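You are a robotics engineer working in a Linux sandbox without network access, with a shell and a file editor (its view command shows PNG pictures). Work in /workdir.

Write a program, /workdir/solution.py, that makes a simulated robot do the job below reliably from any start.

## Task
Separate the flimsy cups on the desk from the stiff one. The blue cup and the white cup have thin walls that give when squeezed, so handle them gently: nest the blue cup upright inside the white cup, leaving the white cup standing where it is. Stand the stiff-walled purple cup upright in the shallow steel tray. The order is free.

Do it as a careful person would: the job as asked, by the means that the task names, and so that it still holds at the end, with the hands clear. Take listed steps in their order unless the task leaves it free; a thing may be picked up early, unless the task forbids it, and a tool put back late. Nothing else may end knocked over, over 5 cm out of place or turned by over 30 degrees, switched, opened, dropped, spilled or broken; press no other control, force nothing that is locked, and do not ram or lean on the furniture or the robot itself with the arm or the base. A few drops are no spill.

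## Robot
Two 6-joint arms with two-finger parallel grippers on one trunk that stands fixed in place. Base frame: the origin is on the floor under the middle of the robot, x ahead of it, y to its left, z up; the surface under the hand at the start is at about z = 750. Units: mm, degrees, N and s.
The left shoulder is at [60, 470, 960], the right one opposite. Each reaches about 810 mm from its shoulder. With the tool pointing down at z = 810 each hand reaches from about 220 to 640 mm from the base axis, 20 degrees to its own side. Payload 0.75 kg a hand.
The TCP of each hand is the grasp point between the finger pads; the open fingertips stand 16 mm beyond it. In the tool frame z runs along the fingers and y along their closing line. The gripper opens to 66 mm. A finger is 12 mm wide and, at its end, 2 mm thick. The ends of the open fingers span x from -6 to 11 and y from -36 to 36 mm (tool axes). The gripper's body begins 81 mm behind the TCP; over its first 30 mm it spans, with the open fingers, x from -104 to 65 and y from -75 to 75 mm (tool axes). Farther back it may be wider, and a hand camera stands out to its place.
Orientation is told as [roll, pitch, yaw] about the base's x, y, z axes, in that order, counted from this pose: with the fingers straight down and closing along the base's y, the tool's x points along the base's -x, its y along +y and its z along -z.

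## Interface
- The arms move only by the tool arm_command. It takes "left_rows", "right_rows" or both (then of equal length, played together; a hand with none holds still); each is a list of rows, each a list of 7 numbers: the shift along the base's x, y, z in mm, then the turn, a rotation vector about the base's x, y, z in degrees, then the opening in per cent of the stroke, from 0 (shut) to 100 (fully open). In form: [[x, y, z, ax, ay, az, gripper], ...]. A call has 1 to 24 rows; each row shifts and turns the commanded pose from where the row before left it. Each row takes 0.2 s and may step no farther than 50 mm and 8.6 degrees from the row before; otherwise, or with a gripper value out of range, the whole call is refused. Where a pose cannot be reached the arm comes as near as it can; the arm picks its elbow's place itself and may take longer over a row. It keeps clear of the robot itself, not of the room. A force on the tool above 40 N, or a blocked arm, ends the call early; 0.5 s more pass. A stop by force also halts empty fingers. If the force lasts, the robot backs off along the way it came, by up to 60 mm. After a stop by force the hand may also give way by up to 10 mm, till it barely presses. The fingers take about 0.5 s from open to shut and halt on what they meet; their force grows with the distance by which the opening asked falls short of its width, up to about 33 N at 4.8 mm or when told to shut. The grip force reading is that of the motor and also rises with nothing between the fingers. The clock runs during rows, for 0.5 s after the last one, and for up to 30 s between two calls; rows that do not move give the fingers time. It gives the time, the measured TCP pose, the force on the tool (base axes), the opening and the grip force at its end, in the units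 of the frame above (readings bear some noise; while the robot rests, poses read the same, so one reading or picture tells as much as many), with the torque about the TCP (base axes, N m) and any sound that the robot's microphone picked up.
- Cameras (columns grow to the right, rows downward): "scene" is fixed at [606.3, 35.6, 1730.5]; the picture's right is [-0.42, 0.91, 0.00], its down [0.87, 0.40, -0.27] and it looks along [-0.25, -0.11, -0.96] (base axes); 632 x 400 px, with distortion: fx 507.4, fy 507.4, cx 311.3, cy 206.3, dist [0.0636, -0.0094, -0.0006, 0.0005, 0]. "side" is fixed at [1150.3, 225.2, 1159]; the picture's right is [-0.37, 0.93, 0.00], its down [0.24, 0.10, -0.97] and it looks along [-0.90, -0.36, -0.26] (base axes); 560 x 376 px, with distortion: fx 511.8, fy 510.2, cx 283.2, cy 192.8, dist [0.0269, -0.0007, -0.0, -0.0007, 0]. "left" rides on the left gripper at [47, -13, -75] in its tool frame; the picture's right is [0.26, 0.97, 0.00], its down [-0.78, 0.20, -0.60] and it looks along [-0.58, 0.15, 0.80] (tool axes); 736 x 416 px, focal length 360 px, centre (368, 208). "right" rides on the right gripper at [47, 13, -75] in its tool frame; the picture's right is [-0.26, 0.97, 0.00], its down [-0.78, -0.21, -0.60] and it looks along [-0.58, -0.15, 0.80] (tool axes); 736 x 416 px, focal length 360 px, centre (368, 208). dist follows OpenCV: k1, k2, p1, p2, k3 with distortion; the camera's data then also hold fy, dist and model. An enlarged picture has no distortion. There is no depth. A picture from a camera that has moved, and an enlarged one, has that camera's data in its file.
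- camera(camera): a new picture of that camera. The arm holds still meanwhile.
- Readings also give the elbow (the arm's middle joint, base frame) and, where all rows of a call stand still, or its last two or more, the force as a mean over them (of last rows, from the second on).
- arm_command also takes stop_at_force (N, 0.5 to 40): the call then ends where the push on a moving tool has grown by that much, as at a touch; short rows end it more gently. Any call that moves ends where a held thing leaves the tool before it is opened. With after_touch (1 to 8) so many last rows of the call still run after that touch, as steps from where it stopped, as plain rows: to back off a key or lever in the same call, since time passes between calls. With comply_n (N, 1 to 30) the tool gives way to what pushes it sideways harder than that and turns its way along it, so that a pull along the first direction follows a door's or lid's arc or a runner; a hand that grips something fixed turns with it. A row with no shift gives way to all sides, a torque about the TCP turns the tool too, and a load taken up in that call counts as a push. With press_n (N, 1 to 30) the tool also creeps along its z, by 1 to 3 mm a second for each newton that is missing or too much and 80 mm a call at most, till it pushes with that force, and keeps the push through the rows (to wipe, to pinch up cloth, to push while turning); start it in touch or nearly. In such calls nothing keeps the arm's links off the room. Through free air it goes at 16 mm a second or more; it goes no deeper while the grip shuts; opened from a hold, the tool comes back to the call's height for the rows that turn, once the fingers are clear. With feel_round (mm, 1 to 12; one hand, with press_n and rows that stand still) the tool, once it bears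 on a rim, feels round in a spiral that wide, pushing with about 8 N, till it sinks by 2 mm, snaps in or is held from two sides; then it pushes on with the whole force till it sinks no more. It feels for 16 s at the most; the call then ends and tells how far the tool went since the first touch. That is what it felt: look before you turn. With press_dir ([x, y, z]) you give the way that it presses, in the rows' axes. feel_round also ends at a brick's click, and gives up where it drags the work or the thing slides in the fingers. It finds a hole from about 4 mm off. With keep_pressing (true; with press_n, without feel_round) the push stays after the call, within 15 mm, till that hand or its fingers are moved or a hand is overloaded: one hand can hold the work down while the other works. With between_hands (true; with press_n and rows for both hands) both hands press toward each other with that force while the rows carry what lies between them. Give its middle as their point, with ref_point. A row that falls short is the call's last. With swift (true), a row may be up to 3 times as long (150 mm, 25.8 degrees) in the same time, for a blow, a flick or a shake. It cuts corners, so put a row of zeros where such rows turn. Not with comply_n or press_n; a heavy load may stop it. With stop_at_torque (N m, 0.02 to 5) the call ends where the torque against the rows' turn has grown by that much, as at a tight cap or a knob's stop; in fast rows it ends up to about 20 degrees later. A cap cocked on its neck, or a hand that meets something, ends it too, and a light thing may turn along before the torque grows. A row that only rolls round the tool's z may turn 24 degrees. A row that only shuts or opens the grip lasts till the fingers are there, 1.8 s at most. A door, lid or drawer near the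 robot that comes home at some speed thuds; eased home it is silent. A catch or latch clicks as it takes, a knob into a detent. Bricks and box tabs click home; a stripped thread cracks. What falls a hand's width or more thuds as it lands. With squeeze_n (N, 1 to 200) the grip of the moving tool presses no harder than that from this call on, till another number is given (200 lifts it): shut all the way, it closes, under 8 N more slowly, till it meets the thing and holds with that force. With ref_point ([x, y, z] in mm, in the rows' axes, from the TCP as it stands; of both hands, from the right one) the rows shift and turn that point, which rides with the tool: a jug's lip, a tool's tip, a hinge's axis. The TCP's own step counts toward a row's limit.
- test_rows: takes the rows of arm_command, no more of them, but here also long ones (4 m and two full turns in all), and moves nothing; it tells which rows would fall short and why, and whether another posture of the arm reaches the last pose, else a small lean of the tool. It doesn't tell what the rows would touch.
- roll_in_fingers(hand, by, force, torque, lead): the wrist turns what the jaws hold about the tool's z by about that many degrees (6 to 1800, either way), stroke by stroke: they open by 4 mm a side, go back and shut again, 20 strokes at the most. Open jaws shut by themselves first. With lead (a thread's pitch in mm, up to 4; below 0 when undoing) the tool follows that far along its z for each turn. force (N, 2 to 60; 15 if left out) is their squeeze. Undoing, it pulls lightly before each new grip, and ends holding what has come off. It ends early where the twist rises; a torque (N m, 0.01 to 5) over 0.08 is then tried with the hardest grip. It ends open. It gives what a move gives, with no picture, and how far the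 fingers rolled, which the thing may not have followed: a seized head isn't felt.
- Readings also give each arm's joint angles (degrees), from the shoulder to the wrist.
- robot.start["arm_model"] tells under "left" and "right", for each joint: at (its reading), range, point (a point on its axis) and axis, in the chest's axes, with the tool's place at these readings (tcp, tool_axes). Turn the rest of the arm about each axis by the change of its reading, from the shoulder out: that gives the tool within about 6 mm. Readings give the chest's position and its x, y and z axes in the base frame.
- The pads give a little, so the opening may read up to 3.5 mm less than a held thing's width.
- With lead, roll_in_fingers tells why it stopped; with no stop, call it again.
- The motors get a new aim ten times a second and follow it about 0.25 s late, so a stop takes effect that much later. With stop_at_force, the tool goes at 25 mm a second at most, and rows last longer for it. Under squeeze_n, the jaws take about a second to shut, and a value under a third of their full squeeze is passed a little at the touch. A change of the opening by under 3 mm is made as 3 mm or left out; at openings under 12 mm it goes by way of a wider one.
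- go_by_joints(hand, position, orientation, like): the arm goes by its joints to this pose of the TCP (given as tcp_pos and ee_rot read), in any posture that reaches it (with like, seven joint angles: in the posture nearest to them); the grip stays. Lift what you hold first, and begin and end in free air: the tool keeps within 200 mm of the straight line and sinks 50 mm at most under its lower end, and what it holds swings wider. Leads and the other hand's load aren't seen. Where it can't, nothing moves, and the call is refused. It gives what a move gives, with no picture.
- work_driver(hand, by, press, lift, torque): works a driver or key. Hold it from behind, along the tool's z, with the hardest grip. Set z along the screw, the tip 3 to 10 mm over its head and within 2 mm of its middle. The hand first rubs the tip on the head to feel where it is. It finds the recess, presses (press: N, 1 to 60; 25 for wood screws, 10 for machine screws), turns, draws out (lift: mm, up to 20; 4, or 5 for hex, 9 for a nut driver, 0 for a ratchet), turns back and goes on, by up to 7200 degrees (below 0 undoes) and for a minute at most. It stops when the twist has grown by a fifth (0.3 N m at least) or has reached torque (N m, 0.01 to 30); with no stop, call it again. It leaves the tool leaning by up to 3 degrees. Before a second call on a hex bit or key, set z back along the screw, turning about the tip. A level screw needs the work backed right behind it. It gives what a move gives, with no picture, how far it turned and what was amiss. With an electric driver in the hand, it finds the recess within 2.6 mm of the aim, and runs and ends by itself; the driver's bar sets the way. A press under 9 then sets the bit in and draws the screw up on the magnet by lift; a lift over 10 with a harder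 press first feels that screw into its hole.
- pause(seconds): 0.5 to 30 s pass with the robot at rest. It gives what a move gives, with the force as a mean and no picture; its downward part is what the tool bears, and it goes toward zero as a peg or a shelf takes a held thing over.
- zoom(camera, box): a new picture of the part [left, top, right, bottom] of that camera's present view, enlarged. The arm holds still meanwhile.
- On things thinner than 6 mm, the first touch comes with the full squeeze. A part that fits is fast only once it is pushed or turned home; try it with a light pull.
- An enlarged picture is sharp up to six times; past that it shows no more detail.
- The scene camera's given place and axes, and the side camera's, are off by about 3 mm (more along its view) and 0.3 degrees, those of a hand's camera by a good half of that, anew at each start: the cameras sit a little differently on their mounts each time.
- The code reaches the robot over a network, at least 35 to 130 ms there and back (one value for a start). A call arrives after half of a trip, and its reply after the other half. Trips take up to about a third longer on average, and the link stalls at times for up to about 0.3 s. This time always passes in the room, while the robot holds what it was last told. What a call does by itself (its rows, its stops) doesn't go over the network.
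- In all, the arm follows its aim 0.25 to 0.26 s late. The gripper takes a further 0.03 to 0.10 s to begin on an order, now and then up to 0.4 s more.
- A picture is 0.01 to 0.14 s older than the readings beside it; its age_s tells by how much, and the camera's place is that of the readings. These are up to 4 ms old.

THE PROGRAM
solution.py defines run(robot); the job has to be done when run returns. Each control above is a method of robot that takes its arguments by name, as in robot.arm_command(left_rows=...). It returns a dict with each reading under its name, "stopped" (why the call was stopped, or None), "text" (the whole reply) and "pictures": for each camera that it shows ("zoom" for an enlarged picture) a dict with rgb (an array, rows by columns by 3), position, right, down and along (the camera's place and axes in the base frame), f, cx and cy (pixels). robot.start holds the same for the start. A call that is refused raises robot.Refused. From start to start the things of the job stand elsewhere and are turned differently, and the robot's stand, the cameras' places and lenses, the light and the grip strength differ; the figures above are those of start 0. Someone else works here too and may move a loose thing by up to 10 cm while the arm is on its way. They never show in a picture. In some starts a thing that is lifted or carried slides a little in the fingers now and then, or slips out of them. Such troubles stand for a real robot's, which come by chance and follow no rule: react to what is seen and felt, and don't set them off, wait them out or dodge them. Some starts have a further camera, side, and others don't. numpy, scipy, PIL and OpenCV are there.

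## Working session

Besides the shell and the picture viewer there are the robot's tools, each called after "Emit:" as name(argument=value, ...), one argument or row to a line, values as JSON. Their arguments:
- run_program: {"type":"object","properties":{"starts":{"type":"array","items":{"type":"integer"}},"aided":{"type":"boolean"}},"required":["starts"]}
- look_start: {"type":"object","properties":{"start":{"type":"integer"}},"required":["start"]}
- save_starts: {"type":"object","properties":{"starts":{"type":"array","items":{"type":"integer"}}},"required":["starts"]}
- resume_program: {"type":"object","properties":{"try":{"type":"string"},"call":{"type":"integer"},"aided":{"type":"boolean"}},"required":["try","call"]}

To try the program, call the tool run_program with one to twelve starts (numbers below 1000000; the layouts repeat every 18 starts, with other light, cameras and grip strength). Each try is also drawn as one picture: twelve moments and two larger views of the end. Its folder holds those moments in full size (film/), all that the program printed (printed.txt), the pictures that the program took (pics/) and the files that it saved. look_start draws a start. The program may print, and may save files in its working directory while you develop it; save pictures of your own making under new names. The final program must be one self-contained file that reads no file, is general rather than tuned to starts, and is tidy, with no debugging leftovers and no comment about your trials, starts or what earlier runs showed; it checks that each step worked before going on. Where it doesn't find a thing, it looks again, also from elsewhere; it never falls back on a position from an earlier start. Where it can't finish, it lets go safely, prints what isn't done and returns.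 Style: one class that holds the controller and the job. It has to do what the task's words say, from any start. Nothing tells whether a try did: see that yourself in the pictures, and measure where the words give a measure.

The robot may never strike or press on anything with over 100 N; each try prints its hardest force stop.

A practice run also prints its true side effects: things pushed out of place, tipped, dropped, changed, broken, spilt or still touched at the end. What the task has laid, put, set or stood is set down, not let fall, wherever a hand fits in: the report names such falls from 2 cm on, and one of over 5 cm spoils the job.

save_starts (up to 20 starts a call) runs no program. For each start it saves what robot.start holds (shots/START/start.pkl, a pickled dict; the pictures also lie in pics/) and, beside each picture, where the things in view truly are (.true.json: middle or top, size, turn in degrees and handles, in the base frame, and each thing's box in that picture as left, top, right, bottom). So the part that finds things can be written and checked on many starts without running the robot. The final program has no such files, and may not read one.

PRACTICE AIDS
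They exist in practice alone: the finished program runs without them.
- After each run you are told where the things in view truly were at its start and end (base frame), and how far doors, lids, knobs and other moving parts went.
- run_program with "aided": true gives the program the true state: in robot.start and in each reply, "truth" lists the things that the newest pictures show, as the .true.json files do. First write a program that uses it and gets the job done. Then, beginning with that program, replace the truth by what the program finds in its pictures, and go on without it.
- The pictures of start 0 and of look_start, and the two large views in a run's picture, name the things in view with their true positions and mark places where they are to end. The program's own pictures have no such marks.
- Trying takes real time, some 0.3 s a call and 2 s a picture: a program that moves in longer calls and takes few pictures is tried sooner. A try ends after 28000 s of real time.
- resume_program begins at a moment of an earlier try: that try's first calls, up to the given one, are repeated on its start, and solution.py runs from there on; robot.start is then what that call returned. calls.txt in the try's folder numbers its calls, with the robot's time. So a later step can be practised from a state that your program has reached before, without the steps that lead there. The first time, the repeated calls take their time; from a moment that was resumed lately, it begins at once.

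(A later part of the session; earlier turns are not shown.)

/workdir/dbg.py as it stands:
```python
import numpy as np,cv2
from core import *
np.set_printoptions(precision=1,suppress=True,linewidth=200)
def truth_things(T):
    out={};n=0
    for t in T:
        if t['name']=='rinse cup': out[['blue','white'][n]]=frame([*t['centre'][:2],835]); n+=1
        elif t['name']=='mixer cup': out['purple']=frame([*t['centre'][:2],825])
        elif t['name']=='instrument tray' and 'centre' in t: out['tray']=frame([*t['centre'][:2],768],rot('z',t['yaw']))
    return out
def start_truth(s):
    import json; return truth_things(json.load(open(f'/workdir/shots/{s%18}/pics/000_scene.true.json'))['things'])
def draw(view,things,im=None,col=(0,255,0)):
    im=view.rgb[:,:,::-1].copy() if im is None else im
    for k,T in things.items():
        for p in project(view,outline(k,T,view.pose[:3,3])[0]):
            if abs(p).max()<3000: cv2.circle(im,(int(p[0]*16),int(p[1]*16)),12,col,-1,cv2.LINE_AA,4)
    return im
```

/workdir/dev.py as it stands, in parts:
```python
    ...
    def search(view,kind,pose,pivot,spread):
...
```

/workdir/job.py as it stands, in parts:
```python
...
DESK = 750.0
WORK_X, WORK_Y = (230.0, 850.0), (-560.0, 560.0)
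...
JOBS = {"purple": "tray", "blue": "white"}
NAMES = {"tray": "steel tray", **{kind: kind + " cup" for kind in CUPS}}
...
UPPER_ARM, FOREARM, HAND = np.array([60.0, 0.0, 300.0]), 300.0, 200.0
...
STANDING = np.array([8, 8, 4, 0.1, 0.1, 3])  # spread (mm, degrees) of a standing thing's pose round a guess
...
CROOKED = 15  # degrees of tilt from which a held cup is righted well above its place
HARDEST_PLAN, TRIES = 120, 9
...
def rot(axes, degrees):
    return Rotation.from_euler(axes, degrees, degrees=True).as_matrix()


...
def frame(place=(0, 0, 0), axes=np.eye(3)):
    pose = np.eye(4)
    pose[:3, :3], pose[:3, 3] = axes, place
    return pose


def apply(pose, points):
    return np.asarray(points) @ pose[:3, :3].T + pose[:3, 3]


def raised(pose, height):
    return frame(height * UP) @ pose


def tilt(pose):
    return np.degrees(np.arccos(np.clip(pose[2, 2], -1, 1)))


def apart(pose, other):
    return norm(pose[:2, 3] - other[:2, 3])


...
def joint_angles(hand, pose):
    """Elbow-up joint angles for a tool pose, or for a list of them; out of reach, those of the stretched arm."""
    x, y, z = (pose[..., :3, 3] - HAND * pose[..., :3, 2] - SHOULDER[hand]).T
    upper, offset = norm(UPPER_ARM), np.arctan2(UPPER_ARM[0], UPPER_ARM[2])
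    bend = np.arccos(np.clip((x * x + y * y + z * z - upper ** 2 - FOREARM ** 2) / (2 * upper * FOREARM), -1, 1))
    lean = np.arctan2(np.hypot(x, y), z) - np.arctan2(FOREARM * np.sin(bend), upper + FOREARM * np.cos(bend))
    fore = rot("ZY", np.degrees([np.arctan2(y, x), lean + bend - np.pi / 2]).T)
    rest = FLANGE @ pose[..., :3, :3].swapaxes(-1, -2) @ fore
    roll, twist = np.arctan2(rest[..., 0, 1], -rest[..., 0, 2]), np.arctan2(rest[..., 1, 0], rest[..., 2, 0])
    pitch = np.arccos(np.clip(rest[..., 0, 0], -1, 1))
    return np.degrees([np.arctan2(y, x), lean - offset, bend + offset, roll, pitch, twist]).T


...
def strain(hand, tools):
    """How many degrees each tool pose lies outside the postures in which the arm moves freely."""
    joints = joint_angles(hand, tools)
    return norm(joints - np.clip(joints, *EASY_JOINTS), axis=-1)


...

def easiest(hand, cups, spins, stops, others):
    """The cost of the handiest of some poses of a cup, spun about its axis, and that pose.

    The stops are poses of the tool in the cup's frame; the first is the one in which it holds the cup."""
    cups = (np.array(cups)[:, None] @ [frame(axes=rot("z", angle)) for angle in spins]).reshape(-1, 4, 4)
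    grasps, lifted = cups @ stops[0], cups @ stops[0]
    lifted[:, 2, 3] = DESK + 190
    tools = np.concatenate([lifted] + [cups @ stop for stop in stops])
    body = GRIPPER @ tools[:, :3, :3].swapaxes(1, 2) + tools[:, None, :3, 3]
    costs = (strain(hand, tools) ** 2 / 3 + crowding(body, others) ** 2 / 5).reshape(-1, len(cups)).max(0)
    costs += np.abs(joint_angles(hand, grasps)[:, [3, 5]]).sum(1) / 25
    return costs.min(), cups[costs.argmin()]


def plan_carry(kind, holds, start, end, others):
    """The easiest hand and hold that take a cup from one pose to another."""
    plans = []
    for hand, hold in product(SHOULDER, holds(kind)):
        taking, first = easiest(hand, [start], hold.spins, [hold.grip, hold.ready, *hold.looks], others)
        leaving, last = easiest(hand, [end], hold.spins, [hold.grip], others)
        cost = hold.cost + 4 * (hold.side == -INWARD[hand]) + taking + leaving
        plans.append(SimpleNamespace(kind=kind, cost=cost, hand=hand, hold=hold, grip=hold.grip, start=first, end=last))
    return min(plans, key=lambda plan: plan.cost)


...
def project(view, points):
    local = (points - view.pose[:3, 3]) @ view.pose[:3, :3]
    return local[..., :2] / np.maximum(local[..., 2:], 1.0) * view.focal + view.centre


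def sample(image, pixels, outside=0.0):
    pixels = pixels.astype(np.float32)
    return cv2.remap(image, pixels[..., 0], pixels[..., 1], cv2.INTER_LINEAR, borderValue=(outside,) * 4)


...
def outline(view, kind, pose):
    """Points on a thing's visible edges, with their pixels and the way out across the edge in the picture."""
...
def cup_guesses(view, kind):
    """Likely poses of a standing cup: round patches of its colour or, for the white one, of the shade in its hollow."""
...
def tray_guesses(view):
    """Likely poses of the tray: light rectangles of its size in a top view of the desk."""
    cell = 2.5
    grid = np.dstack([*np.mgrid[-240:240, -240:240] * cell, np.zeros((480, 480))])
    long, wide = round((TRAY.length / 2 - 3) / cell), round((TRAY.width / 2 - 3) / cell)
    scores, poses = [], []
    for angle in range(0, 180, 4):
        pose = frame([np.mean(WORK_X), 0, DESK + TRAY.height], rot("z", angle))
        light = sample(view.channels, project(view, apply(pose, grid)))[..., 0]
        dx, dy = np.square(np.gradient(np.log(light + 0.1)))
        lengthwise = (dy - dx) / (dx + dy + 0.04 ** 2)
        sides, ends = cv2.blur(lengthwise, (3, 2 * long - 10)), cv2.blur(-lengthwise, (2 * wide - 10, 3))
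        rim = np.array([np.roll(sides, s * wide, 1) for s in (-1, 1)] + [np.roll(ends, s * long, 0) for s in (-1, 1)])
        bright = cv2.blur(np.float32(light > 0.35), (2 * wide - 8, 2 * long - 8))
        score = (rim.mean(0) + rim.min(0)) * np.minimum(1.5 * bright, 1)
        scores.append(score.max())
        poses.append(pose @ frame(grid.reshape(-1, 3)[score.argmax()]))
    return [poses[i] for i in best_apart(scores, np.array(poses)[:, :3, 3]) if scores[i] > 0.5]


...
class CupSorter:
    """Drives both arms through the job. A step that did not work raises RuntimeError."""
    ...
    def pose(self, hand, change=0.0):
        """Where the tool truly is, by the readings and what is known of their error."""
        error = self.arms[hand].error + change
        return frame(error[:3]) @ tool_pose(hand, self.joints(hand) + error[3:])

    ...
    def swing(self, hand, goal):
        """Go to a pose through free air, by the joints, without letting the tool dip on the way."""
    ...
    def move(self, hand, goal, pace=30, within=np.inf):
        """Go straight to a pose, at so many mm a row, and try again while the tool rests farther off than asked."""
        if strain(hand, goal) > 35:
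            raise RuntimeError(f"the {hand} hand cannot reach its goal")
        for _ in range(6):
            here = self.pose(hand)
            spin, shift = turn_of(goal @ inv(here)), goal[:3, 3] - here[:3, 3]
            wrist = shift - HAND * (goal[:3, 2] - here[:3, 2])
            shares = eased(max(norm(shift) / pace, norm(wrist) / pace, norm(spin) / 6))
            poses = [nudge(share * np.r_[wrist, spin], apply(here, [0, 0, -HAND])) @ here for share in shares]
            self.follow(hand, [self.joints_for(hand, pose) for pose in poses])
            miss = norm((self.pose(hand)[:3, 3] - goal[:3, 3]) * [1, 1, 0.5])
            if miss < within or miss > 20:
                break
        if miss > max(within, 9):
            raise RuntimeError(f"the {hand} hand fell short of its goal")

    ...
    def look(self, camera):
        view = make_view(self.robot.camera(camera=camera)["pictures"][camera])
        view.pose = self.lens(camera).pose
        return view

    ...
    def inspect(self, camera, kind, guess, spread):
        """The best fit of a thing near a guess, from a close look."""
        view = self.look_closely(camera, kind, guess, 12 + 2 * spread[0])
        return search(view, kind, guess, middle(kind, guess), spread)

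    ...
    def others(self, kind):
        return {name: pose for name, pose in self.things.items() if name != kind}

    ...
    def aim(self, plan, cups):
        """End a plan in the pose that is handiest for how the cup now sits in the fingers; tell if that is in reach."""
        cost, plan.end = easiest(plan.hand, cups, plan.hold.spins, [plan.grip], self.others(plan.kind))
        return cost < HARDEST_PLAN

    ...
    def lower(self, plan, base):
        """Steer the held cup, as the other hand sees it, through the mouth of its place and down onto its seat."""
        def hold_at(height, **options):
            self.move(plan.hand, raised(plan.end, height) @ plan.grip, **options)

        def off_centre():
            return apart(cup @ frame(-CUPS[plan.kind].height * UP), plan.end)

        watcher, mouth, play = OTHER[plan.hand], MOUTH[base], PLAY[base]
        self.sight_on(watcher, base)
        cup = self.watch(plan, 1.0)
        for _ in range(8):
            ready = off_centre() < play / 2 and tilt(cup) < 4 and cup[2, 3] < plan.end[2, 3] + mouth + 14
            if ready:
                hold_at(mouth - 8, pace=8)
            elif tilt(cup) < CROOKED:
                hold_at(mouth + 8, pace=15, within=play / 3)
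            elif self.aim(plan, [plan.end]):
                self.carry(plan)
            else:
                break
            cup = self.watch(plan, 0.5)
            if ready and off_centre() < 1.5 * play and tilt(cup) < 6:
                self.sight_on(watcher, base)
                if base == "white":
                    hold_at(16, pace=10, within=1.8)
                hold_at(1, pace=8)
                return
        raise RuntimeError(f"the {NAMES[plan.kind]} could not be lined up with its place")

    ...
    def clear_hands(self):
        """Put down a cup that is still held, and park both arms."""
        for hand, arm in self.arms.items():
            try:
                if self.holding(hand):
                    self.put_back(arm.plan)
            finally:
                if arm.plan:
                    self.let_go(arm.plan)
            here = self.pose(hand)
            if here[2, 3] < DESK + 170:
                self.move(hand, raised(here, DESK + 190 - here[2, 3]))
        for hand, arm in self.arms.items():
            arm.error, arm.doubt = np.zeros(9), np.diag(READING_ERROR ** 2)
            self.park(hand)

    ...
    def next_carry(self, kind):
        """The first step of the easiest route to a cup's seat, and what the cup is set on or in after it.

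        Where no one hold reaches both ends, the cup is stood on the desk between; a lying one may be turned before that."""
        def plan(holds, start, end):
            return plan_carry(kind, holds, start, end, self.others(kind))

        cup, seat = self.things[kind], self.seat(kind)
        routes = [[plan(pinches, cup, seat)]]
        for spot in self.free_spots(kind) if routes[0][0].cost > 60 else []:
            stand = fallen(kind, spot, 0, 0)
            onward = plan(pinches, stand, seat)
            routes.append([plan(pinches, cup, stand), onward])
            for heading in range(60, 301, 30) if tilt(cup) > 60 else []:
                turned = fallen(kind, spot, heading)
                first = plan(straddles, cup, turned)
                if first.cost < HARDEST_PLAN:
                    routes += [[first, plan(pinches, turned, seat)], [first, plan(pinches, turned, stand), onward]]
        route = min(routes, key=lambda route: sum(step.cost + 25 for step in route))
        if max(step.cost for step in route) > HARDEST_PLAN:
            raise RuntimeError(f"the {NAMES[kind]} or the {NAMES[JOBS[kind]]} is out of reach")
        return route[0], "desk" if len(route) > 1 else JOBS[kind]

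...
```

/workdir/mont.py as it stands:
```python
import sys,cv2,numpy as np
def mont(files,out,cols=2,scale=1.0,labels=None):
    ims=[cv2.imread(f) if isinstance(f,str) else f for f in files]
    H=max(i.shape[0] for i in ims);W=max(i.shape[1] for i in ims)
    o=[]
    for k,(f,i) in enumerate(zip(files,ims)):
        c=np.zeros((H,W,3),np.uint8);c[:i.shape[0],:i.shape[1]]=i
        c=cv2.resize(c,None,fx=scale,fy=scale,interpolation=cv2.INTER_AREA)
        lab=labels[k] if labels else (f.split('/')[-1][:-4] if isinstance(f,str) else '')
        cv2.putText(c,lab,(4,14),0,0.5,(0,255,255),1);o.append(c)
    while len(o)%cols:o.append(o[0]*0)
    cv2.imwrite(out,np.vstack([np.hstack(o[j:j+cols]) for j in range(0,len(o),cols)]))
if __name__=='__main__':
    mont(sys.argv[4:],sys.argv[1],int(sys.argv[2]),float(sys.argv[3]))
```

View /tmp/m.png

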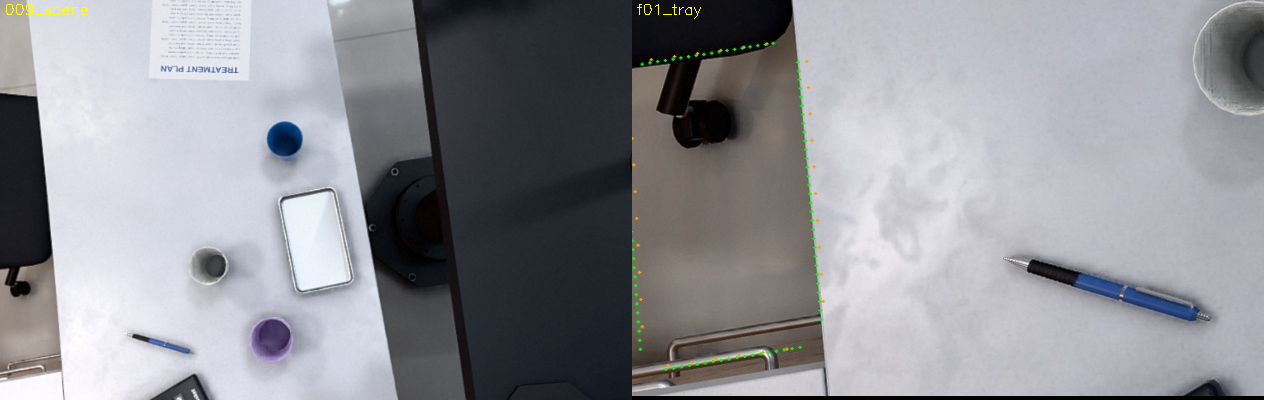

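```bash
cd /workdir && cat t4.py; python3 t4.py 2>&1 | tail -20; python3 - <<'EOF'
s=open('job.py').read()
def rep(a,b):
    global s
    assert s.count(a)==1,(s.count(a),a); s=s.replace(a,b)
rep("out of reach, those of the stretched arm.","out of reach, those of the nearly straight arm.")
rep("(2 * upper * FOREARM), -1, 1))","(2 * upper * FOREARM), -1, 0.97))")
rep("if strain(hand, goal) > 35:","if strain(hand, goal) > 22:")
rep('''            elif tilt(cup) < CROOKED:
''','''            elif tilt(cup) < 6:
''')
rep("                self.move(hand, raised(here, DESK + 190 - here[2, 3]))","                self.swing(hand, raised(here, DESK + 190 - here[2, 3]))")
rep('''        route = min(routes, key=lambda route: sum(step.cost + 25 for step in route))
        if max(step.cost for step in route) > HARDEST_PLAN:
            raise RuntimeError(f"the {NAMES[kind]} or the {NAMES[JOBS[kind]]} is out of reach")
''','''        routes = [route for route in routes if all(step.cost < HARDEST_PLAN for step in route)]
        if not routes:
            raise RuntimeError(f"the {NAMES[kind]} or the {NAMES[JOBS[kind]]} is out of reach")
        route = min(routes, key=lambda route: sum(step.cost + 25 for step in route))
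''')
rep('''        leaving, last = easiest(hand, [end], hold.spins, [hold.grip], others)
''','''        swung = [hold.grip @ frame(axes=rot("y", angle)) for angle in (0, -5, 5)]
        leaving, last = easiest(hand, [end], hold.spins, swung, others)
''')
rep('''    grasps, lifted = cups @ stops[0], cups @ stops[0]
    lifted[:, 2, 3] = DESK + 190
    tools = np.concatenate([lifted] + [cups @ stop for stop in stops])
''','''    grasps, lifted = cups @ grips[0], np.concatenate([cups @ grip for grip in grips])
    lifted[:, 2, 3] = DESK + 190
    tools = np.concatenate([lifted] + [cups @ stop for stop in (*grips, *stops)])
''')
rep("def easiest(hand, cups, spins, stops, others):","def easiest(hand, cups, spins, others, grips, stops=()):")
rep("The stops are poses of the tool in the cup's frame; the first is the one in which it holds the cup.","The grips in which the tool may hold the cup and its stops on the way there are poses in the cup's frame.")
rep("easiest(hand, [start], hold.spins, [hold.grip, hold.ready, *hold.looks], others)","easiest(hand, [start], hold.spins, others, [hold.grip], [hold.ready, *hold.looks])")
rep("easiest(hand, [end], hold.spins, swung, others)","easiest(hand, [end], hold.spins, others, swung)")
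rep("easiest(plan.hand, cups, plan.hold.spins, [plan.grip], self.others(plan.kind))","easiest(plan.hand, cups, plan.hold.spins, self.others(plan.kind), [plan.grip])")
open('job.py','w').write(s)
EOF
python3 t4.py 2>&1 | tail -20
```

```text
from job import *
from dbg import start_truth
import time,job_v2
np.set_printoptions(precision=0,suppress=True,linewidth=200)
for s in range(18):
    T=start_truth(s); o=''
    for k,b in JOBS.items():
        seat=frame([*T[b][:2,3],DESK+SEAT[b]+CUPS[k].height]); t=time.time()
        p=plan_carry(k,pinches,T[k],seat,{a:b for a,b in T.items() if a!=k}); t=time.time()-t
        q=job_v2.plan_carry(k,T[k][:3,3],seat[:3,3],T)
        o+=f" | {k[0]} old {q.hand[0]}{q.side:+d} {180-tilt(q.grip):.0f} c{q.cost:.0f} new {p.hand[0]}{p.hold.side:+d} {180-tilt(p.grip):.0f} c{p.cost:.0f} {joint_angles(p.hand,p.start@p.grip).astype(int)[2:]} {joint_angles(p.hand,p.end@p.grip).astype(int)[2:]}"
        T[k]=seat
    print(s,o)
print(t)
0  | p old l-1 21 c10 new l-1 21 c11 [85 -7 38  3] [ 61   0  49 -11] | b old r+1 50 c27 new r+1 50 c33 [ 67  60  44 -82] [ 53 -25  25  41]
1  | p old l-1 21 c10 new l-1 21 c11 [59 -3 50 -2] [99 -6 32  0] | b old r+1 16 c9 new r+1 16 c10 [93  4 40 12] [57 -6 61 47]
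2  | p old l-1 11 c5 new l-1 11 c6 [68 -3 56 -9] [78 -5 52  0] | b old r+1 16 c9 new r+1 16 c10 [106   9  35  -3] [58 -3 60 35]
3  | p old l-1 16 c9 new l-1 16 c10 [ 59   5  56 -38] [93 -5 40  0] | b old r+1 31 c18 new r+1 31 c19 [104  31  24 -37] [57 -7 44 28]
4  | p old l-1 11 c5 new l-1 11 c6 [87 -5 48 -1] [76 -6 54  6] | b old l-1 45 c25 new l-1 45 c30 [ 52  28  30 -49] [ 66 -16  23  12]
5  | p old l-1 40 c22 new l-1 40 c24 [ 72 -33  27  40] [ 58   5  28 -15] | b old r+1 50 c34 new r+1 55 c39 [ 68  70  40 -88] [ 52 -48  27  67]
6  | p old l-1 11 c5 new l-1 11 c6 [91 -5 46  0] [95 -6 45  2] | b old r+1 40 c22 new r+1 40 c26 [58 -2 28 14] [ 97  48  25 -59]
7  | p old l-1 11 c5 new l-1 11 c6 [ 60  -2  60 -12] [85 -5 49 -1] | b old r+1 45 c28 new r+1 45 c30 [ 107   65   47 -108] [55  5 27  2]
8  | p old l-1 11 c5 new l-1 11 c6 [72 -4 55 -4] [ 60   0  60 -22] | b old r+1 40 c24 new r+1 40 c27 [  81   43   69 -105] [58 -1 32 12]
9  | p old l-1 11 c5 new l-1 11 c6 [126  -7  31   0] [109  -3  38 -10] | b old l-1 36 c18 new l-1 36 c19 [ 59   0  34 -11] [ 85   5  25 -20]
10  | p old l-1 25 c12 new l-1 25 c14 [57 -4 45 -1] [69 -2 40 -5] | b old r+1 36 c19 new r+1 36 c21 [ 78  22  27 -22] [56 -9 39 27]
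11  | p old l-1 21 c12 new l-1 21 c12 [ 59   7  51 -34] [99 -8 32  5] | b old r+1 40 c23 new r+1 40 c27 [57  0 28  9] [105  56  27 -71]
12  | p old l-1 11 c5 new l-1 11 c6 [65 -3 58 -9] [111  -5  37  -2] | b old r+1 31 c504 new r+1 31 c506 [ 55 -15  44  43] [11  0 65 13]
13  | p old l-1 21 c10 new l-1 21 c12 [ 59   3  50 -22] [ 84   0  38 -12] | b old r+1 16 c9 new r+1 16 c9 [84  9 45 -6] [56  0 60 24]
14  | p old l-1 11 c5 new l-1 11 c6 [112  -3  36 -11] [65 -4 58 -4] | b old r+1 26 c12 new r+1 26 c14 [59  3 45  9] [85 10 37 -6]
15  | p old l-1 21 c10 new l-1 21 c11 [ 59   0  50 -13] [ 94   0  33 -13] | b old r+1 45 c24 new r+1 45 c27 [ 68  45  29 -53] [56  1 26  8]
16  | p old l-1 21 c10 new l-1 21 c11 [64 -7 48  6] [ 60   0  49 -10] | b old r+1 40 c24 new r+1 40 c27 [  98   50   56 -105] [57 -8 32 22]
17  | p old l-1 30 c18 new l-1 30 c19 [ 59   4  39 -16] [104 -34  25  47] | b old r+1 26 c12 new r+1 26 c14 [100   0  26  17] [56 -4 50 24]
0.06847643852233887
0  | p old l-1 21 c10 new l-1 25 c14 [90 -8 30  4] [ 68   0  40 -12] | b old r+1 50 c27 new r-1 55 c44 [ 61 -64  52  90] [ 56  51  25 -70]
1  | p old l-1 21 c10 new l-1 21 c11 [59 -3 50 -2] [99 -6 32  0] | b old r+1 16 c9 new r+1 21 c13 [98  2 32 14] [ 63 -11  55  51]
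2  | p old l-1 11 c5 new l-1 11 c6 [68 -3 56 -9] [78 -5 52  0] | b old r+1 16 c9 new r+1 21 c12 [111  11  28  -4] [64 -7 52 39]
3  | p old l-1 16 c9 new l-1 16 c10 [ 59   5  56 -38] [93 -5 40  0] | b old r+1 31 c18 new r+1 36 c24 [102  49  30 -68] [ 64 -13  36  33]
4  | p old l-1 11 c5 new l-1 11 c6 [87 -5 48 -1] [76 -6 54  6] | b old l-1 45 c25 new l-1 45 c32 [ 52  28  30 -49] [ 67  40  32 -67]
5  | p old l-1 40 c22 new l-1 45 c32 [ 66 -50  36  68] [ 63  39  27 -60] | b old r+1 50 c34 new r+1 55 c53 [ 68  70  40 -88] [ 52 -48  27  67]
6  | p old l-1 11 c5 new l-1 11 c6 [91 -5 46  0] [95 -6 45  2] | b old r+1 40 c22 new r+1 40 c27 [58 -2 28 14] [ 89  49  39 -72]
7  | p old l-1 11 c5 new l-1 11 c6 [ 60  -2  60 -12] [85 -5 49 -1] | b old r+1 45 c28 new r+1 45 c38 [ 107   65   47 -108] [ 57 -22  29  40]
8  | p old l-1 11 c5 new l-1 11 c8 [72 -4 55 -4] [ 65   6  59 -58] | b old r+1 40 c24 new r+1 45 c33 [  93   56   57 -106] [ 64 -32  29  54]
9  | p old l-1 11 c5 new l-1 11 c6 [126  -7  31   0] [109  -3  38 -10] | b old l-1 36 c18 new l-1 36 c21 [ 59   0  34 -11] [ 75 -30  38  40]
10  | p old l-1 25 c12 new l-1 25 c14 [57 -4 45 -1] [69 -2 40 -5] | b old r+1 36 c19 new r+1 40 c26 [ 76  42  32 -54] [ 62 -15  31  33]
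11  | p old l-1 21 c12 new l-1 21 c12 [ 59   7  51 -34] [99 -8 32  5] | b old r+1 40 c23 new r+1 40 c27 [57  0 28  9] [105  56  27 -71]
12  | p old l-1 11 c5 new l-1 11 c6 [65 -3 58 -9] [111  -5  37  -2] | b old r+1 31 c504 new r+1 31 c197 [ 55 -15  44  43] [25  0 58 13]
13  | p old l-1 21 c10 new l-1 21 c12 [ 59   3  50 -22] [ 84   0  38 -12] | b old r+1 16 c9 new r+1 21 c12 [93  1 34 15] [63 -2 52 26]
14  | p old l-1 11 c5 new l-1 11 c7 [112  -3  36 -11] [ 69   0  56 -22] | b old r+1 26 c12 new r+1 26 c14 [59  3 45  9] [85 10 37 -6]
15  | p old l-1 21 c10 new l-1 21 c11 [ 59   0  50 -13] [ 94   0  33 -13] | b old r+1 45 c24 new r+1 45 c34 [ 68  45  29 -53] [ 57 -26  30  45]
16  | p old l-1 21 c10 new l-1 25 c14 [70 -8 40  7] [ 67   0  41 -12] | b old r+1 40 c24 new r+1 45 c34 [ 109   66   46 -110] [ 61 -36  33  61]
17  | p old l-1 30 c18 new l-1 30 c20 [ 59   4  39 -16] [ 97 -38  35  64] | b old r+1 26 c12 new r+1 31 c20 [ 96  32  30 -44] [63 -7 41 28]
0.08679413795471191
```

```bash
cd /workdir; grep -n "0.97\|swung\|tilt(cup) < 6" job.py; cat dbg.py | head -40; cat st.py
```

```text
150:    bend = np.arccos(np.clip((x * x + y * y + z * z - upper ** 2 - FOREARM ** 2) / (2 * upper * FOREARM), -1, 0.97))
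225:        swung = [hold.grip @ frame(axes=rot("y", angle)) for angle in (0, -5, 5)]
226:        leaving, last = easiest(hand, [end], hold.spins, others, swung)
771:            elif tilt(cup) < 6:
778:            if ready and off_centre() < 1.5 * play and tilt(cup) < 6:
import numpy as np,cv2
from core import *
np.set_printoptions(precision=1,suppress=True,linewidth=200)
def truth_things(T):
    out={};n=0
    for t in T:
        if t['name']=='rinse cup': out[['blue','white'][n]]=frame([*t['centre'][:2],835]); n+=1
        elif t['name']=='mixer cup': out['purple']=frame([*t['centre'][:2],825])
        elif t['name']=='instrument tray' and 'centre' in t: out['tray']=frame([*t['centre'][:2],768],rot('z',t['yaw']))
    return out
def start_truth(s):
    import json; return truth_things(json.load(open(f'/workdir/shots/{s%18}/pics/000_scene.true.json'))['things'])
def draw(view,things,im=None,col=(0,255,0)):
    im=view.rgb[:,:,::-1].copy() if im is None else im
    for k,T in things.items():
        for p in project(view,outline(k,T,view.pose[:3,3])[0]):
            if abs(p).max()<3000: cv2.circle(im,(int(p[0]*16),int(p[1]*16)),12,col,-1,cv2.LINE_AA,4)
    return im
import pickle,glob,sys,numpy as np
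np.set_printoptions(linewidth=200)
S={}
for d in sys.argv[1:]:
    R=pickle.load(open(d+'/log.pkl','rb')); n={}
    for i,r in enumerate(R):
        k=r['kind']; sp=r['spread']; key=None
        if sp[0]==4 and sp[3]==0.05: key='post' if R[i-1]['spread'][5]>0.1 else ('above' if R[i-1]['spread'][5]==0.1 else 'in')
        if sp[5]<=0.1: key='watch'
        if abs(sp[0]-2.44)<0.05: key='third'
        if sp[0]==4 and sp[3]==1.5: key='second'
        if key: S.setdefault((k,key),[]).append((round(float(r['share']),2),d[5:].replace('start','')+':%d'%i))
for k,v in S.items(): v.sort(); print(k,len(v),'med',v[len(v)//2][0],' '.join('%.2f@%s'%x for x in v[:5]))
```

Emit:
save_starts(
  starts=[400,401,402,403,404,405,406,407,408,409,410,411,412,413,414,415,416,417,418,310],
)

```text
shots/400: start.pkl, pics/000_scene.true.json, pics/000_right.true.json, pics/000_left.true.json, pics/000_side.true.json
shots/401: start.pkl, pics/000_scene.true.json, pics/000_right.true.json, pics/000_left.true.json, pics/000_side.true.json
shots/402: start.pkl, pics/000_scene.true.json, pics/000_right.true.json, pics/000_left.true.json, pics/000_side.true.json
shots/403: start.pkl, pics/000_scene.true.json, pics/000_right.true.json, pics/000_left.true.json, pics/000_side.true.json
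shots/404: start.pkl, pics/000_scene.true.json, pics/000_right.true.json, pics/000_left.true.json, pics/000_side.true.json
shots/405: start.pkl, pics/000_scene.true.json, pics/000_right.true.json, pics/000_left.true.json, pics/000_side.true.json
shots/406: start.pkl, pics/000_scene.true.json, pics/000_right.true.json, pics/000_left.true.json, pics/000_side.true.json
shots/407: start.pkl, pics/000_scene.true.json, pics/000_right.true.json, pics/000_left.true.json, pics/000_side.true.json
shots/408: start.pkl, pics/000_scene.true.json, pics/000_right.true.json, pics/000_left.true.json, pics/000_side.true.json
shots/409: start.pkl, pics/000_scene.true.json, pics/000_right.true.json, pics/000_left.true.json, pics/000_side.true.json
shots/410: start.pkl, pics/000_scene.true.json, pics/000_right.true.json, pics/000_left.true.json, pics/000_side.true.json
shots/411: start.pkl, pics/000_scene.true.json, pics/000_right.true.json, pics/000_left.true.json, pics/000_side.true.json
shots/412: start.pkl, pics/000_scene.true.json, pics/000_right.true.json, pics/000_left.true.json, pics/000_side.true.json
shots/413: start.pkl, pics/000_scene.true.json, pics/000_right.true.json, pics/000_left.true.json, pics/000_side.true.json
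shots/414: start.pkl, pics/000_scene.true.json, pics/000_right.true.json, pics/000_left.true.json, pics/000_side.true.json
shots/415: start.pkl, pics/000_scene.true.json, pics/000_right.true.json, pics/000_left.true.json, pics/000_side.true.json
shots/416: start.pkl, pics/000_scene.true.json, pics/000_right.true.json, pics/000_left.true.json, pics/000_side.true.json
shots/417: start.pkl, pics/000_scene.true.json, pics/000_right.true.json, pics/000_left.true.json, pics/000_side.true.json
shots/418: start.pkl, pics/000_scene.true.json, pics/000_right.true.json, pics/000_left.true.json, pics/000_side.true.json
shots/310: start.pkl, pics/000_scene.true.json, pics/000_right.true.json, pics/000_left.true.json, pics/000_side.true.json
```

Emit:
save_starts(
  starts=[420,421,422,423,424,425,426,427,428,429,430,431,432,433,434,435,436,437,438,204],
)

```text
shots/420: start.pkl, pics/000_scene.true.json, pics/000_right.true.json, pics/000_left.true.json, pics/000_side.true.json
shots/421: start.pkl, pics/000_scene.true.json, pics/000_right.true.json, pics/000_left.true.json, pics/000_side.true.json
shots/422: start.pkl, pics/000_scene.true.json, pics/000_right.true.json, pics/000_left.true.json, pics/000_side.true.json
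shots/423: start.pkl, pics/000_scene.true.json, pics/000_right.true.json, pics/000_left.true.json, pics/000_side.true.json
shots/424: start.pkl, pics/000_scene.true.json, pics/000_right.true.json, pics/000_left.true.json, pics/000_side.true.json
shots/425: start.pkl, pics/000_scene.true.json, pics/000_right.true.json, pics/000_left.true.json, pics/000_side.true.json
shots/426: start.pkl, pics/000_scene.true.json, pics/000_right.true.json, pics/000_left.true.json, pics/000_side.true.json
shots/427: start.pkl, pics/000_scene.true.json, pics/000_right.true.json, pics/000_left.true.json, pics/000_side.true.json
shots/428: start.pkl, pics/000_scene.true.json, pics/000_right.true.json, pics/000_left.true.json, pics/000_side.true.json
shots/429: start.pkl, pics/000_scene.true.json, pics/000_right.true.json, pics/000_left.true.json, pics/000_side.true.json
shots/430: start.pkl, pics/000_scene.true.json, pics/000_right.true.json, pics/000_left.true.json, pics/000_side.true.json
shots/431: start.pkl, pics/000_scene.true.json, pics/000_right.true.json, pics/000_left.true.json, pics/000_side.true.json
shots/432: start.pkl, pics/000_scene.true.json, pics/000_right.true.json, pics/000_left.true.json, pics/000_side.true.json
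shots/433: start.pkl, pics/000_scene.true.json, pics/000_right.true.json, pics/000_left.true.json, pics/000_side.true.json
shots/434: start.pkl, pics/000_scene.true.json, pics/000_right.true.json, pics/000_left.true.json, pics/000_side.true.json
shots/435: start.pkl, pics/000_scene.true.json, pics/000_right.true.json, pics/000_left.true.json, pics/000_side.true.json
shots/436: start.pkl, pics/000_scene.true.json, pics/000_right.true.json, pics/000_left.true.json, pics/000_side.true.json
shots/437: start.pkl, pics/000_scene.true.json, pics/000_right.true.json, pics/000_left.true.json, pics/000_side.true.json
shots/438: start.pkl, pics/000_scene.true.json, pics/000_right.true.json, pics/000_left.true.json, pics/000_side.true.json
shots/204: start.pkl, pics/000_scene.true.json, pics/000_right.true.json, pics/000_left.true.json, pics/000_side.true.json
```

Emit:
save_starts(
  starts=[440,441,442,443,444,445,446,447,448,449,450,451,452,453,454,455,456,457,458,459],
)

```text
shots/440: start.pkl, pics/000_scene.true.json, pics/000_right.true.json, pics/000_left.true.json, pics/000_side.true.json
shots/441: start.pkl, pics/000_scene.true.json, pics/000_right.true.json, pics/000_left.true.json, pics/000_side.true.json
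shots/442: start.pkl, pics/000_scene.true.json, pics/000_right.true.json, pics/000_left.true.json, pics/000_side.true.json
shots/443: start.pkl, pics/000_scene.true.json, pics/000_right.true.json, pics/000_left.true.json, pics/000_side.true.json
shots/444: start.pkl, pics/000_scene.true.json, pics/000_right.true.json, pics/000_left.true.json, pics/000_side.true.json
shots/445: start.pkl, pics/000_scene.true.json, pics/000_right.true.json, pics/000_left.true.json, pics/000_side.true.json
shots/446: start.pkl, pics/000_scene.true.json, pics/000_right.true.json, pics/000_left.true.json, pics/000_side.true.json
shots/447: start.pkl, pics/000_scene.true.json, pics/000_right.true.json, pics/000_left.true.json, pics/000_side.true.json
shots/448: start.pkl, pics/000_scene.true.json, pics/000_right.true.json, pics/000_left.true.json, pics/000_side.true.json
shots/449: start.pkl, pics/000_scene.true.json, pics/000_right.true.json, pics/000_left.true.json, pics/000_side.true.json
shots/450: start.pkl, pics/000_scene.true.json, pics/000_right.true.json, pics/000_left.true.json, pics/000_side.true.json
shots/451: start.pkl, pics/000_scene.true.json, pics/000_right.true.json, pics/000_left.true.json, pics/000_side.true.json
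shots/452: start.pkl, pics/000_scene.true.json, pics/000_right.true.json, pics/000_left.true.json, pics/000_side.true.json
shots/453: start.pkl, pics/000_scene.true.json, pics/000_right.true.json, pics/000_left.true.json, pics/000_side.true.json
shots/454: start.pkl, pics/000_scene.true.json, pics/000_right.true.json, pics/000_left.true.json, pics/000_side.true.json
shots/455: start.pkl, pics/000_scene.true.json, pics/000_right.true.json, pics/000_left.true.json, pics/000_side.true.json
shots/456: start.pkl, pics/000_scene.true.json, pics/000_right.true.json, pics/000_left.true.json, pics/000_side.true.json
shots/457: start.pkl, pics/000_scene.true.json, pics/000_right.true.json, pics/000_left.true.json, pics/000_side.true.json
shots/458: start.pkl, pics/000_scene.true.json, pics/000_right.true.json, pics/000_left.true.json, pics/000_side.true.json
shots/459: start.pkl, pics/000_scene.true.json, pics/000_right.true.json, pics/000_left.true.json, pics/000_side.true.json
```

Emit:
save_starts(
  starts=[460,461,462,463,464,465,466,467,468,469,470,471,472,473,474,475,476,477,478,479],
)

```text
shots/460: start.pkl, pics/000_scene.true.json, pics/000_right.true.json, pics/000_left.true.json, pics/000_side.true.json
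shots/461: start.pkl, pics/000_scene.true.json, pics/000_right.true.json, pics/000_left.true.json, pics/000_side.true.json
shots/462: start.pkl, pics/000_scene.true.json, pics/000_right.true.json, pics/000_left.true.json, pics/000_side.true.json
shots/463: start.pkl, pics/000_scene.true.json, pics/000_right.true.json, pics/000_left.true.json, pics/000_side.true.json
shots/464: start.pkl, pics/000_scene.true.json, pics/000_right.true.json, pics/000_left.true.json, pics/000_side.true.json
shots/465: start.pkl, pics/000_scene.true.json, pics/000_right.true.json, pics/000_left.true.json, pics/000_side.true.json
shots/466: start.pkl, pics/000_scene.true.json, pics/000_right.true.json, pics/000_left.true.json, pics/000_side.true.json
shots/467: start.pkl, pics/000_scene.true.json, pics/000_right.true.json, pics/000_left.true.json, pics/000_side.true.json
shots/468: start.pkl, pics/000_scene.true.json, pics/000_right.true.json, pics/000_left.true.json, pics/000_side.true.json
shots/469: start.pkl, pics/000_scene.true.json, pics/000_right.true.json, pics/000_left.true.json, pics/000_side.true.json
shots/470: start.pkl, pics/000_scene.true.json, pics/000_right.true.json, pics/000_left.true.json, pics/000_side.true.json
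shots/471: start.pkl, pics/000_scene.true.json, pics/000_right.true.json, pics/000_left.true.json, pics/000_side.true.json
shots/472: start.pkl, pics/000_scene.true.json, pics/000_right.true.json, pics/000_left.true.json, pics/000_side.true.json
shots/473: start.pkl, pics/000_scene.true.json, pics/000_right.true.json, pics/000_left.true.json, pics/000_side.true.json
shots/474: start.pkl, pics/000_scene.true.json, pics/000_right.true.json, pics/000_left.true.json, pics/000_side.true.json
shots/475: start.pkl, pics/000_scene.true.json, pics/000_right.true.json, pics/000_left.true.json, pics/000_side.true.json
shots/476: start.pkl, pics/000_scene.true.json, pics/000_right.true.json, pics/000_left.true.json, pics/000_side.true.json
shots/477: start.pkl, pics/000_scene.true.json, pics/000_right.true.json, pics/000_left.true.json, pics/000_side.true.json
shots/478: start.pkl, pics/000_scene.true.json, pics/000_right.true.json, pics/000_left.true.json, pics/000_side.true.json
shots/479: start.pkl, pics/000_scene.true.json, pics/000_right.true.json, pics/000_left.true.json, pics/000_side.true.json
```

Emit:
save_starts(
  starts=[480,481,482,483,484,485,486,487,488,489,490,491,492,493,494,495,496,497,498,499],
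)

```text
shots/480: start.pkl, pics/000_scene.true.json, pics/000_right.true.json, pics/000_left.true.json, pics/000_side.true.json
shots/481: start.pkl, pics/000_scene.true.json, pics/000_right.true.json, pics/000_left.true.json, pics/000_side.true.json
shots/482: start.pkl, pics/000_scene.true.json, pics/000_right.true.json, pics/000_left.true.json, pics/000_side.true.json
shots/483: start.pkl, pics/000_scene.true.json, pics/000_right.true.json, pics/000_left.true.json, pics/000_side.true.json
shots/484: start.pkl, pics/000_scene.true.json, pics/000_right.true.json, pics/000_left.true.json, pics/000_side.true.json
shots/485: start.pkl, pics/000_scene.true.json, pics/000_right.true.json, pics/000_left.true.json, pics/000_side.true.json
shots/486: start.pkl, pics/000_scene.true.json, pics/000_right.true.json, pics/000_left.true.json, pics/000_side.true.json
shots/487: start.pkl, pics/000_scene.true.json, pics/000_right.true.json, pics/000_left.true.json, pics/000_side.true.json
shots/488: start.pkl, pics/000_scene.true.json, pics/000_right.true.json, pics/000_left.true.json, pics/000_side.true.json
shots/489: start.pkl, pics/000_scene.true.json, pics/000_right.true.json, pics/000_left.true.json, pics/000_side.true.json
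shots/490: start.pkl, pics/000_scene.true.json, pics/000_right.true.json, pics/000_left.true.json, pics/000_side.true.json
shots/491: start.pkl, pics/000_scene.true.json, pics/000_right.true.json, pics/000_left.true.json, pics/000_side.true.json
shots/492: start.pkl, pics/000_scene.true.json, pics/000_right.true.json, pics/000_left.true.json, pics/000_side.true.json
shots/493: start.pkl, pics/000_scene.true.json, pics/000_right.true.json, pics/000_left.true.json, pics/000_side.true.json
shots/494: start.pkl, pics/000_scene.true.json, pics/000_right.true.json, pics/000_left.true.json, pics/000_side.true.json
shots/495: start.pkl, pics/000_scene.true.json, pics/000_right.true.json, pics/000_left.true.json, pics/000_side.true.json
shots/496: start.pkl, pics/000_scene.true.json, pics/000_right.true.json, pics/000_left.true.json, pics/000_side.true.json
shots/497: start.pkl, pics/000_scene.true.json, pics/000_right.true.json, pics/000_left.true.json, pics/000_side.true.json
shots/498: start.pkl, pics/000_scene.true.json, pics/000_right.true.json, pics/000_left.true.json, pics/000_side.true.json
shots/499: start.pkl, pics/000_scene.true.json, pics/000_right.true.json, pics/000_left.true.json, pics/000_side.true.json
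```

```bash
cd /workdir && python3 - <<'EOF'
s=open('job.py').read()
def rep(a,b):
    global s
    assert s.count(a)==1,(s.count(a),a); s=s.replace(a,b)
rep('''        light = sample(view.channels, project(view, apply(pose, grid)))[..., 0]
''','''        places = apply(pose, grid)
        light = sample(view.channels, project(view, places))[..., 0]
''')
rep('''        score = (rim.mean(0) + rim.min(0)) * np.minimum(1.5 * bright, 1)
''','''        near = (WORK_X[0] < places[..., 0]) & (places[..., 0] < WORK_X[1])
        score = (rim.mean(0) + rim.min(0)) * np.minimum(1.5 * bright, 1) * near
''')
open('job.py','w').write(s)
EOF
cat > ft.py <<'EOF'
import os; os.environ['OMP_NUM_THREADS']='1'; os.environ['OPENBLAS_NUM_THREADS']='1'
import pickle,glob,sys
from dbg import start_truth
from job import *
from multiprocessing import Pool
cv2.setNumThreads(1)
class Fake:
    Refused=ValueError
    def __init__(s,n): s.start=pickle.load(open(f'shots/{n}/start.pkl','rb'))
    def camera(s,camera): return s.start
    def zoom(s,camera,box):
        p=dict(s.start['pictures'][camera]); rgb=p['rgb']; fy=p.get('fy',p['f'])
        if p.get('dist') is not None: rgb=cv2.undistort(rgb,np.array([[p['f'],0,p['cx']-.5],[0,fy,p['cy']-.5],[0,0,1]]),np.array(p['dist'],float))
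        k=rgb.shape[1]/(box[2]-box[0])
        im=cv2.warpAffine(rgb,np.array([[k,0,(0.5-box[0])*k-.5],[0,k,(0.5-box[1])*k-.5]]),rgb.shape[1::-1],flags=cv2.INTER_CUBIC)
        p.update(rgb=im,f=p['f']*k,fy=fy*k,cx=(p['cx']-box[0])*k,cy=(p['cy']-box[1])*k,dist=None)
        return {'pictures':{'zoom':p}}
def one(n):
    s=CupSorter(Fake(n)); T=start_truth(n); w=s.look('scene'); out=[]
    for k in NAMES:
        for i,g in enumerate(tray_guesses(w) if k=='tray' else cup_guesses(w,k)):
            f=s.inspect('scene',k,g,STANDING)
            out.append((n,k,i,apart(f.pose,T[k])<15,f.share,f.hits/len(outline(w,k,f.pose).points),f.pose[:3,3]))
        px=outline(w,k,T[k]).pixels; out.append((n,k,-1,None,1-sample(w.dark,px[None],1.0).mean(),0,0))
    return out
if __name__=='__main__':
    N=sorted(int(d.split('/')[1]) for d in glob.glob('shots/*'))
    with Pool(2) as P: R=sum(P.map(one,N),[])
    pickle.dump(R,open('ft.pkl','wb'))
EOF
cat > ft2.py <<'EOF'
import pickle,numpy as np
R=pickle.load(open('ft.pkl','rb')); N=sorted({r[0] for r in R}); print(len(N))
for k in ('tray','white','blue','purple'):
    F=[r for r in R if r[1]==k and r[3] is not None and not r[3]]
    print(k,'FALSE top',[(r[0],r[2],round(float(r[4]),2),round(float(r[5]),2)) for r in sorted(F,key=lambda r:-r[4])[:6]])
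    o=[];rank=[]
    for n in N:
        vis=[r[4] for r in R if r[0]==n and r[1]==k and r[2]==-1][0]; t=[r for r in R if r[0]==n and r[1]==k and r[3]]
        if vis>0.9: o.append((round(float(t[0][4]),2) if t else 0,n)); rank.append(t[0][2] if t else -1)
    print('   visible',len(o),'rank',dict(zip(*[x.tolist() for x in np.unique(rank,return_counts=True)])),'lowest',sorted(o)[:8])
EOF
time python3 ft.py && python3 ft2.py
```

```text
158
tray FALSE top [(415, 2, 0.8, 0.41), (40, 2, 0.8, 0.38), (492, 1, 0.76, 0.32), (402, 2, 0.75, 0.33), (479, 1, 0.71, 0.64), (9, 1, 0.71, 0.36)]
   visible 140 rank {0: 140} lowest [(0.48, 408), (0.52, 462), (0.54, 402), (0.54, 417), (0.61, 470), (0.63, 489), (0.64, 435), (0.64, 479)]
white FALSE top [(486, 1, 0.42, 0.12), (428, 1, 0.41, 0.41), (10, 1, 0.4, 0.2), (47, 1, 0.39, 0.39), (489, 3, 0.38, 0.34), (467, 1, 0.34, 0.34)]
   visible 153 rank {0: 150, 1: 3} lowest [(0.18, 52), (0.18, 436), (0.23, 456), (0.24, 54), (0.26, 463), (0.26, 466), (0.29, 57), (0.29, 491)]
blue FALSE top [(481, 1, 0.14, 0.1), (476, 1, 0.11, 0.1), (2, 2, 0.0, 0.07), (2, 3, 0.0, 0.05), (3, 1, 0.0, 0.03), (5, 1, 0.0, 0.09)]
   visible 157 rank {0: 157} lowest [(0.43, 484), (0.44, 8), (0.46, 491), (0.47, 428), (0.47, 448), (0.48, 46), (0.49, 24), (0.49, 430)]
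purple FALSE top [(493, 2, 0.2, 0.2), (460, 1, 0.18, 0.18), (442, 1, 0.17, 0.15), (461, 1, 0.16, 0.16), (42, 1, 0.15, 0.14), (204, 1, 0.15, 0.15)]
   visible 156 rank {0: 156} lowest [(0.53, 1), (0.56, 53), (0.58, 52), (0.58, 420), (0.58, 484), (0.59, 403), (0.59, 436), (0.6, 6)]
real	5m54.365s
user	11m2.524s
sys	0m27.562s
```

```bash
cd /workdir && cat > ft3.py <<'EOF'
from ft import *
from mont import mont
R=pickle.load(open('ft.pkl','rb'))
F=sorted([r for r in R if r[1]=='tray' and r[3] is not None and not r[3]],key=lambda r:-r[5])
print([(r[0],r[2],round(float(r[4]),2),round(float(r[5]),2)) for r in F[:10]])
ims=[]
for r in F[:5]+[r for r in F if r[0]==415][:1]:
    s=CupSorter(Fake(r[0])); w=s.look('scene'); g=tray_guesses(w)[r[2]]; im=s.robot.start['pictures']['scene']['rgb'][:,:,::-1].copy()
    for q in outline(w,'tray',g).pixels: cv2.circle(im,(int(q[0]),int(q[1])),1,(0,255,0),-1)
    ims.append(im)
mont(ims,'/tmp/m.png',3,0.7)
EOF
python3 ft3.py
```

```text
[(479, 1, 0.71, 0.64), (493, 1, 0.59, 0.5), (415, 2, 0.8, 0.41), (204, 1, 0.67, 0.41), (7, 1, 0.46, 0.4), (418, 1, 0.64, 0.39), (40, 2, 0.8, 0.38), (422, 2, 0.47, 0.37), (55, 2, 0.38, 0.36), (9, 1, 0.71, 0.36)]
```

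View /tmp/m.png

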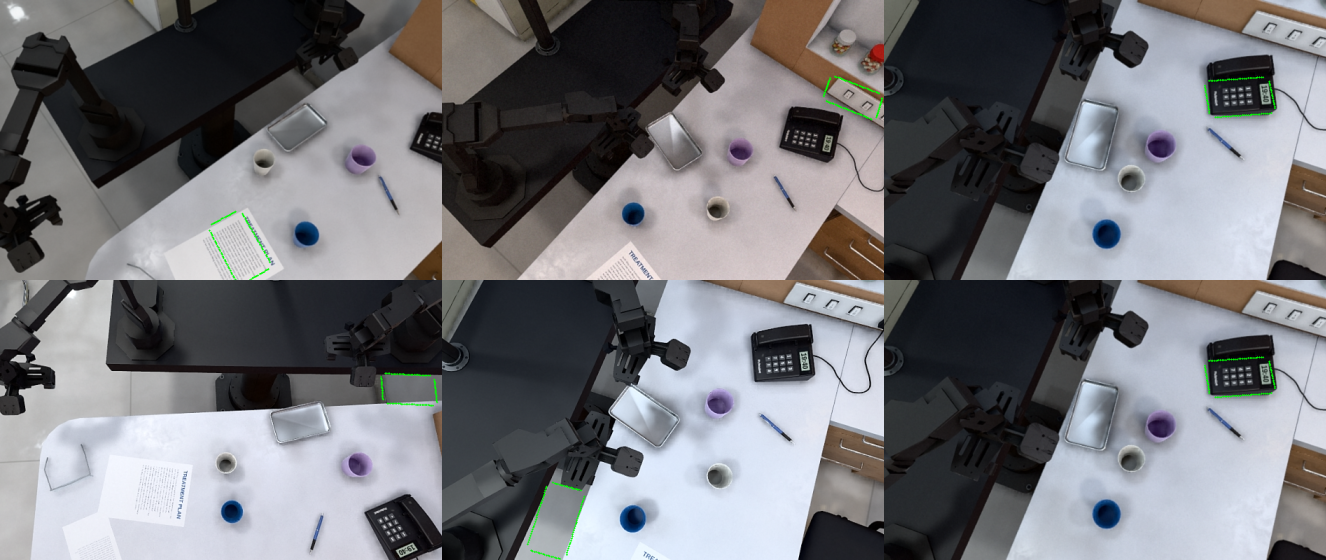

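```bash
cd /workdir && cat > fs.py <<'EOF'
import sys,re,numpy as np
S={}
for d in sys.argv[1:]:
    L=open(d+'/log.txt').read().split('\n'); c=[]
    for l in L:
        m=re.search(r' f(\d+) c\d+ (\w+) step.* hits (\d+) share (\S+)',l)
        if m: c.append((m[2],float(m[4]),int(m[3]),m[1]))
        m=re.search(r'find scene (\w+) (\w+)',l)
        if m:
            c=[x for x in c if x[0]==m[1]]
            if c: b=max(c,key=lambda x:x[1]); S.setdefault((m[1],m[2]),[]).append((round(min(b[1],b[2]/80),2),b[1],d[5:].replace('start','')+':'+b[3]))
        if m or 'swing' in l: c=[]
for k,v in sorted(S.items()):
    v.sort(reverse=k[1]=='False'); print(k,len(v),' '.join('%.2f/%.2f@%s'%x for x in v[:6]))
EOF
python3 fs.py runs/012* runs/016* runs/018* runs/019* runs/02[0-3]*
```

```text
('blue', 'False') 12 0.23/0.26@012_55555:126 0.21/0.25@012_55555:173 0.20/0.25@012_55555:131 0.20/0.24@012_55555:35 0.20/0.24@012_55555:275 0.20/0.24@012_55555:221
('blue', 'True') 128 0.68/0.68@016_203:94 0.69/0.69@016_203:81 0.70/0.70@022_201:13 0.74/0.74@016_203:145 0.75/0.75@016_203:159 0.76/0.76@016_203:118
('purple', 'True') 163 0.71/0.71@012_412347:21 0.71/0.71@019_391234:52 0.71/0.71@023_300:70 0.72/0.72@016_202:64 0.72/0.72@023_300:44 0.73/0.73@012_391234:21
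('tray', 'True') 163 0.40/0.50@016_204:32 0.40/0.51@016_204:01 0.40/0.51@016_204:08 0.40/0.51@016_204:142 0.40/0.66@016_204:56 0.41/0.52@016_204:20
('white', 'False') 29 0.39/0.39@019_391234:38 0.38/0.38@020_391234:44 0.38/0.38@012_412347:36 0.36/0.43@023_310:56 0.35/0.35@023_55555:40 0.35/0.35@016_205:54
('white', 'True') 134 0.76/0.76@012_55555:171 0.77/0.77@023_55555:00 0.79/0.79@012_55555:268 0.80/0.80@012_55555:00 0.80/0.80@012_55555:77 0.80/0.80@016_207:47
```

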